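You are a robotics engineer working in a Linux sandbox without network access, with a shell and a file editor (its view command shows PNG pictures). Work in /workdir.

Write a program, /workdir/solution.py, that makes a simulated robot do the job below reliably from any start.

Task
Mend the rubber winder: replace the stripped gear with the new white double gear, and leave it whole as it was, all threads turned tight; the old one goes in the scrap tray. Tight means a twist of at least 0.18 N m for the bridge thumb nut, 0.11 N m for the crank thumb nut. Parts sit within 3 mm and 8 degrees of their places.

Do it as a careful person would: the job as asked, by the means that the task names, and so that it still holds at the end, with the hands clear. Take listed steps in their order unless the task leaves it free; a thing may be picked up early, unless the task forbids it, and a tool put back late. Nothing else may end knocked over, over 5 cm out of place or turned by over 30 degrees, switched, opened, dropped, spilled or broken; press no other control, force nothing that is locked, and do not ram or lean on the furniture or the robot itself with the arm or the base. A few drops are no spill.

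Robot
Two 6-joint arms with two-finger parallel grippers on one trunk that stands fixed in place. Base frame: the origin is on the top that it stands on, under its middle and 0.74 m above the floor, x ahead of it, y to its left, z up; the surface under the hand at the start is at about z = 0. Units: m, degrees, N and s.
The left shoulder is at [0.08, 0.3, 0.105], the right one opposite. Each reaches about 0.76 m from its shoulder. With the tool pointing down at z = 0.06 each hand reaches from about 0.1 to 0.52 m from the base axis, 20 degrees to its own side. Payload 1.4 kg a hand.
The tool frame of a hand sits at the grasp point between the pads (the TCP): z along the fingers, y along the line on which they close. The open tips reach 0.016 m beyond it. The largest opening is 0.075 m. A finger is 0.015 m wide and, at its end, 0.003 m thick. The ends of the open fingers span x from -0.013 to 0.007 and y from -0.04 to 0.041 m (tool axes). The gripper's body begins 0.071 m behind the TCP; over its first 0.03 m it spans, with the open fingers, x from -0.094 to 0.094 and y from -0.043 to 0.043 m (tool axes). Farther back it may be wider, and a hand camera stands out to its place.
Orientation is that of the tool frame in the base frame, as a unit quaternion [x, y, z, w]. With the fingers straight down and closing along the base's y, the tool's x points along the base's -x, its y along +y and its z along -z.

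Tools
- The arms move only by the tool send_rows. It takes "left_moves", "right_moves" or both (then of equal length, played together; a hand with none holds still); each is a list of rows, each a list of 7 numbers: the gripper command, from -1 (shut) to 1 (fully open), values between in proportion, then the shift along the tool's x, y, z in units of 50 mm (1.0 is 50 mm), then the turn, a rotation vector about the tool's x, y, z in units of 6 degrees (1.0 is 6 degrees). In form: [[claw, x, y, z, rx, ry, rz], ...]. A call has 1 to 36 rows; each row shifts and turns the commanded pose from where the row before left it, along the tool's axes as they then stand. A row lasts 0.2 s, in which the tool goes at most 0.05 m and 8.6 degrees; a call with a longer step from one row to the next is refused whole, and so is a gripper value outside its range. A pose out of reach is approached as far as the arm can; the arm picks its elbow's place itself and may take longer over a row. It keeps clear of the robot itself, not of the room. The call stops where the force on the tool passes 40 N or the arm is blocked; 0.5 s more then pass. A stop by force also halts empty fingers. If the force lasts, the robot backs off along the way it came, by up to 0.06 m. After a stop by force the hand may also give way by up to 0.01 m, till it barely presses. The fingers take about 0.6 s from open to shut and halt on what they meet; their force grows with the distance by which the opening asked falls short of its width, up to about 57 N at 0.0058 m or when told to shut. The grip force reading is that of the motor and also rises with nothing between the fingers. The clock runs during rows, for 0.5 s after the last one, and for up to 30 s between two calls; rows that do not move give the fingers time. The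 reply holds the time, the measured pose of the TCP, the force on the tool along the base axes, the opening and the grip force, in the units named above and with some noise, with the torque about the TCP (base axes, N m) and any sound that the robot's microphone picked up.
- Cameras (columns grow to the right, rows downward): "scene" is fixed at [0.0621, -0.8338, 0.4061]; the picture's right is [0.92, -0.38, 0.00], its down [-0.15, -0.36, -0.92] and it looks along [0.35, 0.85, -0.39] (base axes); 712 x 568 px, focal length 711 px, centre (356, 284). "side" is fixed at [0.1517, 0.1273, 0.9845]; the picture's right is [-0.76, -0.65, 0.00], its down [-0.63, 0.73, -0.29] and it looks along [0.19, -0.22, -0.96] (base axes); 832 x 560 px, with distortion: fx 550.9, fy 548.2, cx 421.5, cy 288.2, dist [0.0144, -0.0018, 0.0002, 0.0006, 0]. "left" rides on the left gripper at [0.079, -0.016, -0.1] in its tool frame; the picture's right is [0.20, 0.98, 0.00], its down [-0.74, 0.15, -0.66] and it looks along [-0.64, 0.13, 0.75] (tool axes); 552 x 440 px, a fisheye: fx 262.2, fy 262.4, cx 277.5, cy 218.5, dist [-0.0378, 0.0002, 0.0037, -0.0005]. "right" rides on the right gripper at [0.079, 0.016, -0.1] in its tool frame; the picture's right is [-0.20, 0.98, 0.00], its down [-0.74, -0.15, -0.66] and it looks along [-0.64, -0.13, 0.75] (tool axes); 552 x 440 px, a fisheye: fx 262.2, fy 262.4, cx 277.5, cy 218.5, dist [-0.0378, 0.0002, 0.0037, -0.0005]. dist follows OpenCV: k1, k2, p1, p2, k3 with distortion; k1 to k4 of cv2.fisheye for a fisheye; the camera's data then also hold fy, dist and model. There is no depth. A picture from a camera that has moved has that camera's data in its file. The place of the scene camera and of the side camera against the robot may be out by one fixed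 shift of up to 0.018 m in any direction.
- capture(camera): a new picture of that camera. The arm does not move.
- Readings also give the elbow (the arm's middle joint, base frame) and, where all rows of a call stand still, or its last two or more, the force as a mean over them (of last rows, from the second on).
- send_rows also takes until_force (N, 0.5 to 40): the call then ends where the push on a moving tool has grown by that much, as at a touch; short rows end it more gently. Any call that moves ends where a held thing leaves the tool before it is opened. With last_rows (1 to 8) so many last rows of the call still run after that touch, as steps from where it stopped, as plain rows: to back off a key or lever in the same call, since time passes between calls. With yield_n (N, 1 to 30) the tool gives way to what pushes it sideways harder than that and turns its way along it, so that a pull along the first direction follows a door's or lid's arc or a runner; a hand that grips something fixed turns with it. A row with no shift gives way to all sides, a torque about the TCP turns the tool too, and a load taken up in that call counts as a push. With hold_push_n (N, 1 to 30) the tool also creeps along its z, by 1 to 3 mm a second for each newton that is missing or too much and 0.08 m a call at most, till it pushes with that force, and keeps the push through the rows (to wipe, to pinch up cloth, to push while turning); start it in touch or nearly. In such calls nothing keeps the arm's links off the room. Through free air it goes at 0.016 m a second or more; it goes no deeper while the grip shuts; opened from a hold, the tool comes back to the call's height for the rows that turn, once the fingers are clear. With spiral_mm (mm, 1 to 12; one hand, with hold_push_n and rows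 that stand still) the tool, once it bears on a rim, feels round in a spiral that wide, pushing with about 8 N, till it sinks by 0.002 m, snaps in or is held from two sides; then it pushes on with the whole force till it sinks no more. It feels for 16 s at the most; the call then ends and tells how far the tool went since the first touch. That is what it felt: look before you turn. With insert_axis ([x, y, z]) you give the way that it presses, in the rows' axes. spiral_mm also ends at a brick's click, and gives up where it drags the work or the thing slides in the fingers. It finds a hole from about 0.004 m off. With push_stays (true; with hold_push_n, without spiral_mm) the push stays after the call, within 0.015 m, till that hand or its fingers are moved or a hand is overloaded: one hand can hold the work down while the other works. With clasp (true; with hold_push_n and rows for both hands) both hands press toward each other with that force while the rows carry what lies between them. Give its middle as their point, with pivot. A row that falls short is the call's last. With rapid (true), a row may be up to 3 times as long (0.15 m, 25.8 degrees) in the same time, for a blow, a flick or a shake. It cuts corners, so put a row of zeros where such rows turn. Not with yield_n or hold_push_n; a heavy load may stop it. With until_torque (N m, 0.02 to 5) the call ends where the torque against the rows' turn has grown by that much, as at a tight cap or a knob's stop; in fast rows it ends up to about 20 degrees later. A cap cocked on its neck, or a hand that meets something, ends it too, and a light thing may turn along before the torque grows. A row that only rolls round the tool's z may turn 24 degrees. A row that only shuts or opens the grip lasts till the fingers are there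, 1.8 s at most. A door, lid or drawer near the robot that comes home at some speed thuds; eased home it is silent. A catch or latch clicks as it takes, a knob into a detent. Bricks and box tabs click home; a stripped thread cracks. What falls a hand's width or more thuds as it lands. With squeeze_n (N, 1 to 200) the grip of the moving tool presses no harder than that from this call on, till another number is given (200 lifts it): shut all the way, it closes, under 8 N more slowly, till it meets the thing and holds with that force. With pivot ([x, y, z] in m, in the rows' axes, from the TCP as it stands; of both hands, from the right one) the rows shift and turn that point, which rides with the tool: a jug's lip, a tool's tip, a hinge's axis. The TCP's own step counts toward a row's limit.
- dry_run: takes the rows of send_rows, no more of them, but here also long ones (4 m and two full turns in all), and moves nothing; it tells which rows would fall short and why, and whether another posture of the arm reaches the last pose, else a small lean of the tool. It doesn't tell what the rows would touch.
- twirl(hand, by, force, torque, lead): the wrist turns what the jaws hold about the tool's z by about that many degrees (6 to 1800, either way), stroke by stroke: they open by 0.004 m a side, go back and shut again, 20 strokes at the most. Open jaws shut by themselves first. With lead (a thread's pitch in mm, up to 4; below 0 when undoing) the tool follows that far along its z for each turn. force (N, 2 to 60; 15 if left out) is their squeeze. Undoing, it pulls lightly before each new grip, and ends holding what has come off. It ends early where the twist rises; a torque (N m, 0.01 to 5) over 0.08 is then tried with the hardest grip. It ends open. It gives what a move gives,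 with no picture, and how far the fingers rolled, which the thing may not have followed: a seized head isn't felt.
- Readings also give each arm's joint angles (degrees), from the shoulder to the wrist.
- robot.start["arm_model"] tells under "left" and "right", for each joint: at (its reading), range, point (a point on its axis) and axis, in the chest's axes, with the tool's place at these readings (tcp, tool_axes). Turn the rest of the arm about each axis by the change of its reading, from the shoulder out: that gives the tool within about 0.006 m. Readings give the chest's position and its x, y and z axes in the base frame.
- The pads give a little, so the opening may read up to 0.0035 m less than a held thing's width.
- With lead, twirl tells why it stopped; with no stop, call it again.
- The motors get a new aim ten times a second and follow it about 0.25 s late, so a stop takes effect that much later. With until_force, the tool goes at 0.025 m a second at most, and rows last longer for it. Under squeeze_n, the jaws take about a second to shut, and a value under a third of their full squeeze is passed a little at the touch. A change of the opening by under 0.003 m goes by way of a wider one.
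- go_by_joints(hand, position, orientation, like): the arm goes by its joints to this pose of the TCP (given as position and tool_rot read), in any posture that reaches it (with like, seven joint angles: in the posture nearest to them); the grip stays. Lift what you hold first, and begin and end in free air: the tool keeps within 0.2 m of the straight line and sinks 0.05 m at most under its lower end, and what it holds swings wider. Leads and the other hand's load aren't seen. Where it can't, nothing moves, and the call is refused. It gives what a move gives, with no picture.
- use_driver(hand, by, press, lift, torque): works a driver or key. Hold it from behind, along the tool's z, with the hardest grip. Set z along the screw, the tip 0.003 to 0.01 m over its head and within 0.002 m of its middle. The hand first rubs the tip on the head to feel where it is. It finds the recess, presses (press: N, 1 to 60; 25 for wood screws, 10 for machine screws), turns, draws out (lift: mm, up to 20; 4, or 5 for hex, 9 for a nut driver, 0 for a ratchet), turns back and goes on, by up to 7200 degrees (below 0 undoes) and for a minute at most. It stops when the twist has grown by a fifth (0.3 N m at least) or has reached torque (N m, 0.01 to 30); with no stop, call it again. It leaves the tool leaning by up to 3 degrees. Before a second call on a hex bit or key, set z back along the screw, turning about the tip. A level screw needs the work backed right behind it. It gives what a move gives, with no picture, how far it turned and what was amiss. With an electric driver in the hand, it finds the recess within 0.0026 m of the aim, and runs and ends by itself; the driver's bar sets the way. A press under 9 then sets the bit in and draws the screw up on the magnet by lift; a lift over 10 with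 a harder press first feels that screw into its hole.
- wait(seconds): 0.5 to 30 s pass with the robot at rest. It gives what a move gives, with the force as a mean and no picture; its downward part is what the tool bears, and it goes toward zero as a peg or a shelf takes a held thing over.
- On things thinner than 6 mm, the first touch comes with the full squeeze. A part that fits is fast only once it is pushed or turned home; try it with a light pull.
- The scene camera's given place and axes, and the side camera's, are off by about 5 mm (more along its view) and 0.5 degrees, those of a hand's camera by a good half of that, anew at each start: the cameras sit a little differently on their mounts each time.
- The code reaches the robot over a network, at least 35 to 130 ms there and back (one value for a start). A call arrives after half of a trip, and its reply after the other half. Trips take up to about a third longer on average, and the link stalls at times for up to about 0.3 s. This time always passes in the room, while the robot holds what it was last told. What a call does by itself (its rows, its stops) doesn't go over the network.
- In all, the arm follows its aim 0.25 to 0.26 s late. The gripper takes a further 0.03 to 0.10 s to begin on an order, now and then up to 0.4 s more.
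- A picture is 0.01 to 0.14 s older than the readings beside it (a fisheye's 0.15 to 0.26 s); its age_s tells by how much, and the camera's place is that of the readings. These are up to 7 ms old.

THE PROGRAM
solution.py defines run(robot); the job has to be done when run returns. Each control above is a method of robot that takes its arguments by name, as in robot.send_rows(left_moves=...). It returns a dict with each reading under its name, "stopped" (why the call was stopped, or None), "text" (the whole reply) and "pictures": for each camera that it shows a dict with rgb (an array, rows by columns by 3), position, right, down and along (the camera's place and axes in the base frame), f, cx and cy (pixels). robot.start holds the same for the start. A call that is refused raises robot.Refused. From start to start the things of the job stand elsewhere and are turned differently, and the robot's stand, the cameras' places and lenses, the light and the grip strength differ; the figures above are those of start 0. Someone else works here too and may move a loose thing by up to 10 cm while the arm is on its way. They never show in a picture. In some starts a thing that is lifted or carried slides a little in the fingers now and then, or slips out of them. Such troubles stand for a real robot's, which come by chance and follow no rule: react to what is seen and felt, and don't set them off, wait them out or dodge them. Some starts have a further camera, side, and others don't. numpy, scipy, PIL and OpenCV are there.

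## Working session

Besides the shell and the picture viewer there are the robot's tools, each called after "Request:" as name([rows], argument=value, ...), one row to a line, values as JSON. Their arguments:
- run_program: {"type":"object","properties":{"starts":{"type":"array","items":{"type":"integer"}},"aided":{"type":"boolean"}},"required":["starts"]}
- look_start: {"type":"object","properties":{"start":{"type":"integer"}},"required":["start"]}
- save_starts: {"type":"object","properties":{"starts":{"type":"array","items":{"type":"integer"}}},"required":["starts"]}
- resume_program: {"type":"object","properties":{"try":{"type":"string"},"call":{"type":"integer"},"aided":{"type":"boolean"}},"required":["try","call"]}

Start 0 reads:
t: 0.0
left_position: [0.3976, 0.2949, 0.1042]
left_tool_rot: [-0.002, 1.0, -0.005, -0.005]
left_wrist_force: [-0.1, -0.2, 0.3]
left_wrist_torque: [-0.01, -0.01, 0.01]
left_opening: 0.0751
left_grip_force: 0.1
left_joint angles: [0.5, 25.1, 0.0, 78.6, 76.9, 89.4, 0.7]
left_elbow: [0.1941, 0.3006, 0.3438]
right_position: [0.3975, -0.2954, 0.1239]
right_tool_rot: [0.002, 1.0, 0.004, -0.008]
right_wrist_force: [0.5, 0.0, 0.7]
right_wrist_torque: [0.04, 0.01, -0.01]
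right_opening: 0.0749
right_grip_force: 0.0
right_joint angles: [0.5, 25.6, 0.0, 73.5, 81.8, 89.5, 0.7]
right_elbow: [0.1947, -0.2996, 0.3432]
chest position: [0.0001, -0.0001, 0.1051]
chest axes: [[1.0, 0.0, 0.0], [0.0, 1.0, 0.0], [0.0, 0.0, 1.0]]
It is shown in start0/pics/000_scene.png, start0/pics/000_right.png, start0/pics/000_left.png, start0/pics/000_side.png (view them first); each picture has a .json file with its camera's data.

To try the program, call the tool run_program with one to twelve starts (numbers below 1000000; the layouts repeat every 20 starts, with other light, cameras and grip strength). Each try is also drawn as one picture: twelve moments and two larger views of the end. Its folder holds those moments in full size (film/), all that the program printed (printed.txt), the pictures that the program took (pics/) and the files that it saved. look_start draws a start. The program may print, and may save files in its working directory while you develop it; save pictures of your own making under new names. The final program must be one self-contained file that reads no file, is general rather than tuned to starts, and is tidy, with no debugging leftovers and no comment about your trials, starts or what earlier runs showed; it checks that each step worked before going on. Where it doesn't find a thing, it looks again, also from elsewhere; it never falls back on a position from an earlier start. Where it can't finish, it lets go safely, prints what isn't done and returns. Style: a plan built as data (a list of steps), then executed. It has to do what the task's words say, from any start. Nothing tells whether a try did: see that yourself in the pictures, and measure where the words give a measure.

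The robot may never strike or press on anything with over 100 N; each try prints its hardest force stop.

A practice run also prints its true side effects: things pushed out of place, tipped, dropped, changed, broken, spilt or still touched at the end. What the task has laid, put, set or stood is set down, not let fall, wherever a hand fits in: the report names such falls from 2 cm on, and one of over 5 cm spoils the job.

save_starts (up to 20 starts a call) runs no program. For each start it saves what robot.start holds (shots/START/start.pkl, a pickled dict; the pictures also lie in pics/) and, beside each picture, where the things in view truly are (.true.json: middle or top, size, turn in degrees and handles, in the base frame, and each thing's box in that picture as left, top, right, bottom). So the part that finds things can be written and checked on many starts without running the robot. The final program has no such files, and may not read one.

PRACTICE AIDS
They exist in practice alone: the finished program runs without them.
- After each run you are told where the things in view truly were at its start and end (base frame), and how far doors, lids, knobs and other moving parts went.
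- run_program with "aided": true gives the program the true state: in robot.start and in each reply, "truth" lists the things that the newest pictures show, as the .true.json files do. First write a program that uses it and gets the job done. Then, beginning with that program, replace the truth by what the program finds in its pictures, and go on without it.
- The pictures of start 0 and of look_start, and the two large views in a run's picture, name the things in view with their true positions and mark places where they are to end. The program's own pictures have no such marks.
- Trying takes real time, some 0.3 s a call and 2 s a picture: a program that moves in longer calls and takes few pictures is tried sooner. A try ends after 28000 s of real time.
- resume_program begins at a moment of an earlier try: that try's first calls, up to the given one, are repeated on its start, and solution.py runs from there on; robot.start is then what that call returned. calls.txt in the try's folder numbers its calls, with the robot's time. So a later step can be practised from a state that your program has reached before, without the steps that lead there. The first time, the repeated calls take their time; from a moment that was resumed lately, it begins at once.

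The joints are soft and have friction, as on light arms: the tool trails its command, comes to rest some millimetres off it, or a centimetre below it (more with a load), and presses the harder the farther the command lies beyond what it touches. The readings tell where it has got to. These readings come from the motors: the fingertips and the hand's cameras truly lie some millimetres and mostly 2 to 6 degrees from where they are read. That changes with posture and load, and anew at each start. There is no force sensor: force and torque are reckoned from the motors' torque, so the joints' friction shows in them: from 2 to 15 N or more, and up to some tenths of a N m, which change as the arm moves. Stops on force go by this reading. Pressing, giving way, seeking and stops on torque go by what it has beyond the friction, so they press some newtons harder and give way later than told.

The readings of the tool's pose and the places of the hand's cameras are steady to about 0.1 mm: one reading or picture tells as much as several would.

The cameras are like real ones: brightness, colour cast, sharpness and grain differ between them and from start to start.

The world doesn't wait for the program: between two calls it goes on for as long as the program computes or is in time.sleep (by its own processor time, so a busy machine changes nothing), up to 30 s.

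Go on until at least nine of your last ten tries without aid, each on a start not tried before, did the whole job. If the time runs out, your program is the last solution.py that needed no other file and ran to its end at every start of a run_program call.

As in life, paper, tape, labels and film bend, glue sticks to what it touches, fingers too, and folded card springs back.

```bash
cd /workdir; ls -laR . | head -50; for f in start0/pics/*.json; do echo $f; cat $f; echo; done; nproc; free -g; python3 -V
```

```text
.:
total 16
drwxr-xr-x  4 agent agent 4096 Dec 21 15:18 .
drwxr-xr-x 22 root  root  4096 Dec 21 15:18 ..
drwxr-xr-x  2 agent agent 4096 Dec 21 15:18 pics
drwxr-xr-x  3 agent agent 4096 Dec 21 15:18 start0

./pics:
total 8
drwxr-xr-x 2 agent agent 4096 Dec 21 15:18 .
drwxr-xr-x 4 agent agent 4096 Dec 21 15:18 ..

./start0:
total 12
drwxr-xr-x 3 agent agent 4096 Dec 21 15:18 .
drwxr-xr-x 4 agent agent 4096 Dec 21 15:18 ..
drwxr-xr-x 2 agent agent 4096 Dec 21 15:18 pics

./start0/pics:
total 1916
drwxr-xr-x 2 agent agent   4096 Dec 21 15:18 .
drwxr-xr-x 3 agent agent   4096 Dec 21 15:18 ..
-rw-r--r-- 1 agent agent    274 Jan  1  1970 000_left.json
-rw-r--r-- 1 agent agent 309730 Jan  1  1970 000_left.png
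-rw-r--r-- 1 agent agent    277 Jan  1  1970 000_right.json
-rw-r--r-- 1 agent agent 330781 Jan  1  1970 000_right.png
-rw-r--r-- 1 agent agent    198 Jan  1  1970 000_scene.json
-rw-r--r-- 1 agent agent 607222 Jan  1  1970 000_scene.png
-rw-r--r-- 1 agent agent    277 Jan  1  1970 000_side.json
-rw-r--r-- 1 agent agent 682468 Jan  1  1970 000_side.png
start0/pics/000_left.json
{"position": [0.319, 0.2798, 0.2053], "right": [-0.2077, 0.9782, -0.0079], "down": [0.7448, 0.1633, 0.647], "along": [0.6341, 0.1284, -0.7624], "f": 262.2, "cx": 277.5, "cy": 218.5, "fy": 262.4, "dist": [-0.0378, 0.0002, 0.0037, -0.0005], "model": "fisheye", "age_s": 0.197}
start0/pics/000_right.json
{"position": [0.3208, -0.2795, 0.2261], "right": [0.2058, 0.9786, 0.0058], "down": [0.7484, -0.1612, 0.6433], "along": [0.6305, -0.1281, -0.7655], "f": 262.2, "cx": 277.5, "cy": 218.5, "fy": 262.4, "dist": [-0.0378, 0.0002, 0.0037, -0.0005], "model": "fisheye", "age_s": 0.201}
start0/pics/000_scene.json
{"position": [0.0621, -0.8338, 0.4061], "right": [0.9239, -0.3827, 0.0], "down": [-0.1502, -0.3626, -0.9198], "along": [0.352, 0.8498, -0.3925], "f": 711.3, "cx": 356.0, "cy": 284.0, "age_s": 0.052}
start0/pics/000_side.json
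{"position": [0.1517, 0.1273, 0.9845], "right": [-0.7569, -0.6535, 0.0], "down": [-0.6261, 0.7252, -0.2865], "along": [0.1872, -0.2168, -0.9581], "f": 550.9, "cx": 421.5, "cy": 288.2, "fy": 548.2, "dist": [0.0144, -0.0018, 0.0002, 0.0006, 0], "model": "radial", "age_s": 0.036}
2
               total        used        free      shared  buff/cache   available
Mem:               3           0           3           0           0           3
Swap:              0           0           0
Python 3.13.15
```

View /workdir/start0/pics/000_scene.png

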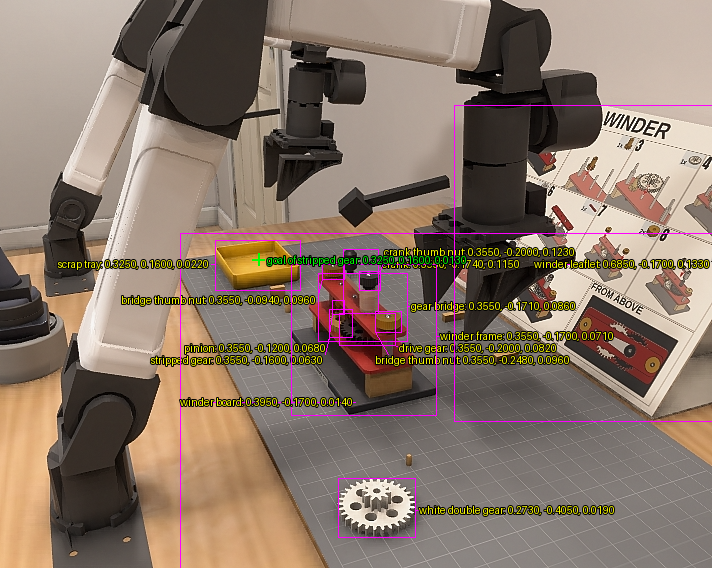

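View /workdir/start0/pics/000_right.png

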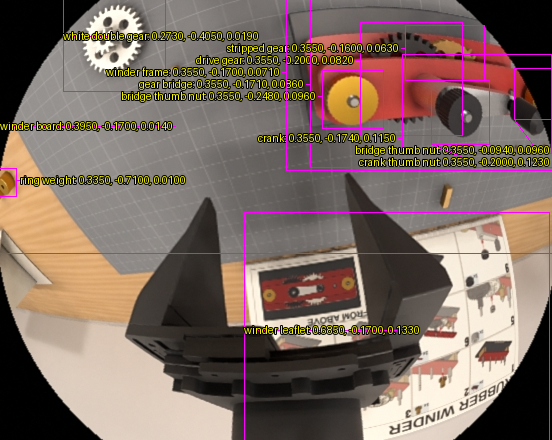

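View /workdir/start0/pics/000_left.png

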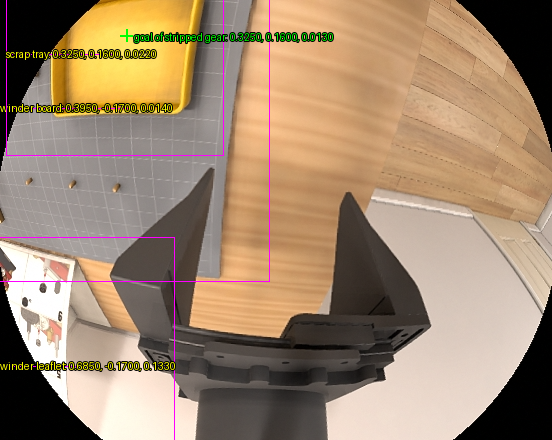

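View /workdir/start0/pics/000_side.png

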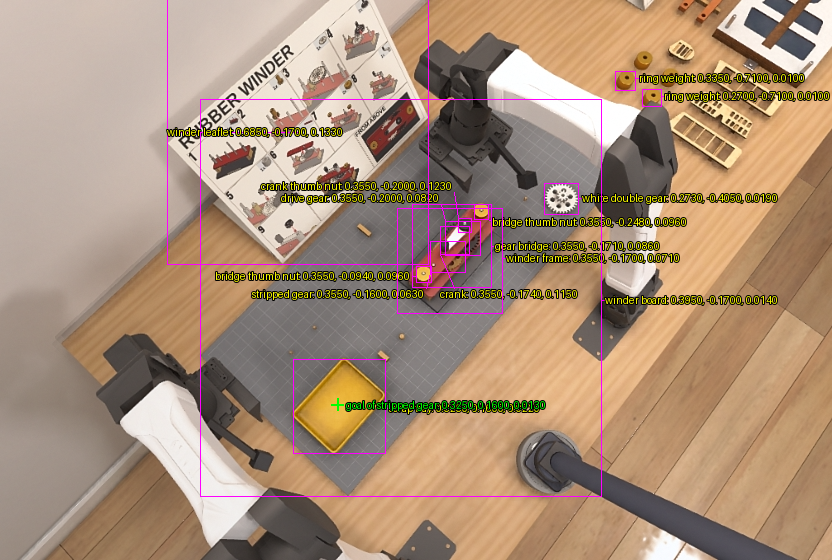

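Request:
save_starts(starts=[0,1,2,3,4,5,6,7,8,9,10,11,12,13,14,15,16,17,18,19])

```text
shots/0: start.pkl, pics/000_scene.true.json, pics/000_right.true.json, pics/000_left.true.json, pics/000_side.true.json
shots/1: start.pkl, pics/000_scene.true.json, pics/000_right.true.json, pics/000_left.true.json, pics/000_side.true.json
shots/2: start.pkl, pics/000_scene.true.json, pics/000_right.true.json, pics/000_left.true.json, pics/000_side.true.json
shots/3: start.pkl, pics/000_scene.true.json, pics/000_right.true.json, pics/000_left.true.json, pics/000_side.true.json
shots/4: start.pkl, pics/000_scene.true.json, pics/000_right.true.json, pics/000_left.true.json, pics/000_side.true.json
shots/5: start.pkl, pics/000_scene.true.json, pics/000_right.true.json, pics/000_left.true.json, pics/000_side.true.json
shots/6: start.pkl, pics/000_scene.true.json, pics/000_right.true.json, pics/000_left.true.json, pics/000_side.true.json
shots/7: start.pkl, pics/000_scene.true.json, pics/000_right.true.json, pics/000_left.true.json, pics/000_side.true.json
shots/8: start.pkl, pics/000_scene.true.json, pics/000_right.true.json, pics/000_left.true.json, pics/000_side.true.json
shots/9: start.pkl, pics/000_scene.true.json, pics/000_right.true.json, pics/000_left.true.json, pics/000_side.true.json
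shots/10: start.pkl, pics/000_scene.true.json, pics/000_right.true.json, pics/000_left.true.json, pics/000_side.true.json
shots/11: start.pkl, pics/000_scene.true.json, pics/000_right.true.json, pics/000_left.true.json, pics/000_side.true.json
shots/12: start.pkl, pics/000_scene.true.json, pics/000_right.true.json, pics/000_left.true.json, pics/000_side.true.json
shots/13: start.pkl, pics/000_scene.true.json, pics/000_right.true.json, pics/000_left.true.json, pics/000_side.true.json
shots/14: start.pkl, pics/000_scene.true.json, pics/000_right.true.json, pics/000_left.true.json, pics/000_side.true.json
shots/15: start.pkl, pics/000_scene.true.json, pics/000_right.true.json, pics/000_left.true.json, pics/000_side.true.json
shots/16: start.pkl, pics/000_scene.true.json, pics/000_right.true.json, pics/000_left.true.json, pics/000_side.true.json
shots/17: start.pkl, pics/000_scene.true.json, pics/000_right.true.json, pics/000_left.true.json, pics/000_side.true.json
shots/18: start.pkl, pics/000_scene.true.json, pics/000_right.true.json, pics/000_left.true.json, pics/000_side.true.json
shots/19: start.pkl, pics/000_scene.true.json, pics/000_right.true.json, pics/000_left.true.json, pics/000_side.true.json
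```

```bash
cd /workdir; ls shots/0 shots/0/pics; cat shots/0/pics/000_scene.true.json; echo; cat shots/0/pics/000_side.true.json; python3 -c "
import pickle,numpy as np
d=pickle.load(open('shots/0/start.pkl','rb'))
for k,v in d.items():
    if k=='pictures':
        for c,p in v.items(): print(c,{a:(b if a!='rgb' else b.shape) for a,b in p.items()})
    else: print(k,repr(v))
"; pip list 2>/dev/null
```

```text
shots/0:
pics
start.pkl

shots/0/pics:
000_left.json
000_left.png
000_left.true.json
000_right.json
000_right.png
000_right.true.json
000_scene.json
000_scene.png
000_scene.true.json
000_side.json
000_side.png
000_side.true.json
{"time_s": 0.0, "things": [{"name": "pinion", "centre": [0.355, -0.12, 0.068], "size": [0.023, 0.023, 0.03], "yaw": -90.0, "tilt": 0, "foot_top_z": [0.053, 0.083], "box": [332, 300, 344, 314]}, {"name": "white double gear", "centre": [0.273, -0.405, 0.019], "size": [0.063, 0.063, 0.02], "yaw": 171.0, "tilt": 0, "foot_top_z": [0.009, 0.029], "box": [338, 478, 415, 537]}, {"name": "drive gear", "centre": [0.355, -0.2, 0.082], "size": [0.063, 0.063, 0.058], "yaw": -90.0, "tilt": 0, "foot_top_z": [0.053, 0.111], "box": [339, 313, 395, 345]}, {"name": "gear bridge", "centre": [0.355, -0.171, 0.086], "size": [0.18, 0.036, 0.005], "yaw": -90.0, "tilt": 0, "foot_top_z": [0.084, 0.089], "box": [318, 273, 407, 341]}, {"name": "crank", "centre": [0.355, -0.174, 0.115], "size": [0.07, 0.02, 0.051], "yaw": -90.0, "tilt": 2, "foot_top_z": [0.088, 0.142], "box": [343, 249, 378, 313]}, {"name": "bridge thumb nut", "centre": [0.355, -0.094, 0.096], "size": [0.026, 0.026, 0.014], "yaw": -90.0, "tilt": 0, "foot_top_z": [0.089, 0.103], "box": [322, 262, 344, 279]}, {"name": "bridge thumb nut", "centre": [0.355, -0.248, 0.096], "size": [0.026, 0.026, 0.014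], "yaw": -90.0, "tilt": 0, "foot_top_z": [0.089, 0.103], "box": [375, 311, 401, 332]}, {"name": "crank thumb nut", "centre": [0.355, -0.2, 0.123], "size": [0.022, 0.022, 0.014], "yaw": -90.0, "tilt": 0, "foot_top_z": [0.116, 0.13], "box": [359, 271, 380, 290]}, {"name": "stripped gear", "centre": [0.355, -0.16, 0.063], "size": [0.063, 0.063, 0.02], "yaw": -90.0, "tilt": 0, "foot_top_z": [0.053, 0.073], "box": [329, 309, 352, 337]}, {"name": "scrap tray", "top": [0.325, 0.16, 0.013], "size": [0.12, 0.09], "yaw": -90.0}, {"name": "winder frame", "centre": [0.355, -0.17, 0.071], "size": [0.19, 0.1, 0.123], "yaw": -90.0, "tilt": 0, "foot_top_z": [0.009, 0.132], "box": [291, 264, 436, 415]}, {"name": "winder board", "centre": [0.395, -0.17, 0.014], "size": [0.86, 0.36, 0.027], "yaw": -90.0, "tilt": 0, "foot_top_z": [0.0, 0.027], "box": [180, 233, 712, 568]}, {"name": "scrap tray", "centre": [0.325, 0.16, 0.022], "size": [0.13, 0.1, 0.025], "yaw": -90.0, "tilt": 0, "foot_top_z": [0.009, 0.034], "box": [215, 240, 300, 290]}, {"name": "winder leaflet", "centre": [0.685, -0.17, 0.133], "size": [0.42, 0.193, 0.265], "yaw": -90.0, "tilt": 0, "foot_top_z": [0.0, 0.265], "box": [454, 105, 712, 421]}, {"name": "ring weight", "centre": [0.335, -0.71, 0.01], "size": [0.032, 0.032, 0.02], "yaw": -90.0, "tilt": 0, "foot_top_z": [0.0, 0.02]}, {"name": "ring weight", "centre": [0.27, -0.71, 0.01], "size": [0.032, 0.032, 0.02], "yaw": -90.0, "tilt": 0, "foot_top_z": [0.0, 0.02]}]}
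{"time_s": 0.0, "things": [{"name": "pinion", "centre": [0.355, -0.12, 0.068], "size": [0.023, 0.023, 0.03], "yaw": -90.0, "tilt": 0, "foot_top_z": [0.053, 0.083]}, {"name": "white double gear", "centre": [0.273, -0.405, 0.019], "size": [0.063, 0.063, 0.02], "yaw": 171.0, "tilt": 0, "foot_top_z": [0.009, 0.029], "box": [544, 183, 578, 214]}, {"name": "drive gear", "centre": [0.355, -0.2, 0.082], "size": [0.063, 0.063, 0.058], "yaw": -90.0, "tilt": 0, "foot_top_z": [0.053, 0.111], "box": [445, 221, 480, 255]}, {"name": "gear bridge", "centre": [0.355, -0.171, 0.086], "size": [0.18, 0.036, 0.005], "yaw": -90.0, "tilt": 0, "foot_top_z": [0.084, 0.089], "box": [412, 204, 491, 287]}, {"name": "crank", "centre": [0.355, -0.174, 0.115], "size": [0.07, 0.02, 0.051], "yaw": -90.0, "tilt": 2, "foot_top_z": [0.088, 0.142], "box": [440, 226, 469, 254]}, {"name": "bridge thumb nut", "centre": [0.355, -0.094, 0.096], "size": [0.026, 0.026, 0.014], "yaw": -90.0, "tilt": 0, "foot_top_z": [0.089, 0.103], "box": [416, 266, 431, 282]}, {"name": "bridge thumb nut", "centre": [0.355, -0.248, 0.096], "size": [0.026, 0.026, 0.014], "yaw": -90.0, "tilt": 0, "foot_top_z": [0.089, 0.103], "box": [474, 204, 488, 219]}, {"name": "crank thumb nut", "centre": [0.355, -0.2, 0.123], "size": [0.022, 0.022, 0.014], "yaw": -90.0, "tilt": 0, "foot_top_z": [0.116, 0.13], "box": [458, 218, 471, 232]}, {"name": "stripped gear", "centre": [0.355, -0.16, 0.063], "size": [0.063, 0.063, 0.02], "yaw": -90.0, "tilt": 0, "foot_top_z": [0.053, 0.073], "box": [430, 241, 465, 272]}, {"name": "scrap tray", "top": [0.325, 0.16, 0.013], "size": [0.12, 0.09], "yaw": -90.0}, {"name": "winder frame", "centre": [0.355, -0.17, 0.071], "size": [0.19, 0.1, 0.123], "yaw": -90.0, "tilt": 0, "foot_top_z": [0.009, 0.132], "box": [397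, 208, 502, 313]}, {"name": "winder board", "centre": [0.395, -0.17, 0.014], "size": [0.86, 0.36, 0.027], "yaw": -90.0, "tilt": 0, "foot_top_z": [0.0, 0.027], "box": [200, 99, 601, 496]}, {"name": "scrap tray", "centre": [0.325, 0.16, 0.022], "size": [0.13, 0.1, 0.025], "yaw": -90.0, "tilt": 0, "foot_top_z": [0.009, 0.034], "box": [293, 359, 385, 453]}, {"name": "winder leaflet", "centre": [0.685, -0.17, 0.133], "size": [0.42, 0.193, 0.265], "yaw": -90.0, "tilt": 0, "foot_top_z": [0.0, 0.265], "box": [167, -3, 428, 264]}, {"name": "ring weight", "centre": [0.335, -0.71, 0.01], "size": [0.032, 0.032, 0.02], "yaw": -90.0, "tilt": 0, "foot_top_z": [0.0, 0.02], "box": [615, 71, 635, 90]}, {"name": "ring weight", "centre": [0.27, -0.71, 0.01], "size": [0.032, 0.032, 0.02], "yaw": -90.0, "tilt": 0, "foot_top_z": [0.0, 0.02], "box": [642, 89, 661, 106]}]}stopped None
text 't: 0.0\nleft_position: [0.3976, 0.2949, 0.1042]\nleft_tool_rot: [-0.002, 1.0, -0.005, -0.005]\nleft_wrist_force: [-0.1, -0.2, 0.3]\nleft_wrist_torque: [-0.01, -0.01, 0.01]\nleft_opening: 0.0751\nleft_grip_force: 0.1\nleft_joint angles: [0.5, 25.1, 0.0, 78.6, 76.9, 89.4, 0.7]\nleft_elbow: [0.1941, 0.3006, 0.3438]\nright_position: [0.3975, -0.2954, 0.1239]\nright_tool_rot: [0.002, 1.0, 0.004, -0.008]\nright_wrist_force: [0.5, 0.0, 0.7]\nright_wrist_torque: [0.04, 0.01, -0.01]\nright_opening: 0.0749\nright_grip_force: 0.0\nright_joint angles: [0.5, 25.6, 0.0, 73.5, 81.8, 89.5, 0.7]\nright_elbow: [0.1947, -0.2996, 0.3432]\nchest position: [0.0001, -0.0001, 0.1051]\nchest axes: [[1.0, 0.0, 0.0], [0.0, 1.0, 0.0], [0.0, 0.0, 1.0]]'
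t 0.0
left_position [0.3976, 0.2949, 0.1042]
left_tool_rot [-0.002, 1.0, -0.005, -0.005]
left_wrist_force [-0.1, -0.2, 0.3]
left_wrist_torque [-0.01, -0.01, 0.01]
left_opening 0.0751
left_grip_force 0.1
left_joint angles [0.5, 25.1, 0.0, 78.6, 76.9, 89.4, 0.7]
left_elbow [0.1941, 0.3006, 0.3438]
right_position [0.3975, -0.2954, 0.1239]
right_tool_rot [0.002, 1.0, 0.004, -0.008]
right_wrist_force [0.5, 0.0, 0.7]
right_wrist_torque [0.04, 0.01, -0.01]
right_opening 0.0749
right_grip_force 0.0
right_joint angles [0.5, 25.6, 0.0, 73.5, 81.8, 89.5, 0.7]
right_elbow [0.1947, -0.2996, 0.3432]
chest position [0.0001, -0.0001, 0.1051]
chest axes [[1.0, 0.0, 0.0], [0.0, 1.0, 0.0], [0.0, 0.0, 1.0]]
scene {'position': array([ 0.0621, -0.8338,  0.4061]), 'right': array([ 0.9239, -0.3827,  0.    ]), 'down': array([-0.1502, -0.3626, -0.9198]), 'along': array([ 0.352 ,  0.8498, -0.3925]), 'f': 711.3, 'cx': 356.0, 'cy': 284.0, 'age_s': 0.052, 'rgb': (568, 712, 3)}
right {'position': array([ 0.3208, -0.2795,  0.2261]), 'right': array([0.2058, 0.9786, 0.0058]), 'down': array([ 0.7484, -0.1612,  0.6433]), 'along': array([ 0.6305, -0.1281, -0.7655]), 'f': 262.2, 'cx': 277.5, 'cy': 218.5, 'fy': 262.4, 'dist': array([-0.0378,  0.0002,  0.0037, -0.0005]), 'model': 'fisheye', 'age_s': 0.201, 'rgb': (440, 552, 3)}
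left {'position': array([0.319 , 0.2798, 0.2053]), 'right': array([-0.2077,  0.9782, -0.0079]), 'down': array([0.7448, 0.1633, 0.647 ]), 'along': array([ 0.6341,  0.1284, -0.7624]), 'f': 262.2, 'cx': 277.5, 'cy': 218.5, 'fy': 262.4, 'dist': array([-0.0378,  0.0002,  0.0037, -0.0005]), 'model': 'fisheye', 'age_s': 0.197, 'rgb': (440, 552, 3)}
side {'position': array([0.1517, 0.1273, 0.9845]), 'right': array([-0.7569, -0.6535,  0.    ]), 'down': array([-0.6261,  0.7252, -0.2865]), 'along': array([ 0.1872, -0.2168, -0.9581]), 'f': 550.9, 'cx': 421.5, 'cy': 288.2, 'fy': 548.2, 'dist': array([ 0.0144, -0.0018,  0.0002,  0.0006,  0.    ]), 'model': 'radial', 'age_s': 0.036, 'rgb': (560, 832, 3)}
arm_model {'left': {'at': [0.47, 25.12, 0.0, 78.65, 76.87, 89.38, 0.72], 'range': [[-148.0, 173.0], [-88.0, 118.0], [0.0, 0.0], [2.0, 175.0], [-88.0, 88.0], [2.0, 178.0], [-118.0, 118.0]], 'point': [[0.06, 0.3, -0.0409], [0.08, 0.2998, 0.0], [0.08, 0.2998, 0.0], [0.1921, 0.2989, 0.2391], [0.4443, 0.2968, 0.239], [0.483, 0.2965, 0.1646], [0.4431, 0.2965, 0.1297]], 'axis': [[0.0, 0.0, -1.0], [0.0082, 1.0, 0.0], [0.0, 0.0, 0.0], [0.0082, 1.0, 0.0], [0.0082, 1.0, 0.0], [0.9999, -0.0082, -0.0112], [0.0113, 0.0108, 0.9999]], 'slides': [False, False, False, False, False, False, False], 'tcp': [0.3976, 0.2949, -0.0007], 'tool_axes': [[-0.9999, -0.0043, 0.0113], [-0.0044, 0.9999, -0.0107], [-0.0113, -0.0108, -0.9999]]}, 'right': {'at': [0.49, 25.62, 0.0, 73.51, 81.81, 89.51, 0.67], 'range': [[-148.0, 173.0], [-88.0, 118.0], [0.0, 0.0], [2.0, 175.0], [-88.0, 88.0], [2.0, 178.0], [-118.0, 118.0]], 'point': [[0.06, -0.3, -0.0409], [0.08, -0.2998, 0.0], [0.08, -0.2998, 0.0], [0.1941, -0.2988, 0.2381], [0.4456, -0.2967, 0.2585], [0.4838, -0.2964, 0.1838], [0.4438, -0.2964, 0.1492]], 'axis': [[0.0, 0.0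, 1.0], [-0.0085, 1.0, 0.0], [0.0, 0.0, 0.0], [-0.0085, 1.0, 0.0], [-0.0085, 1.0, 0.0], [-0.9998, -0.0085, 0.0164], [-0.0165, 0.0085, -0.9998]], 'slides': [False, False, False, False, False, False, False], 'tcp': [0.3976, -0.2952, 0.0189], 'tool_axes': [[-0.9999, 0.0032, 0.0165], [0.0034, 1.0, 0.0084], [-0.0165, 0.0085, -0.9998]]}}
```

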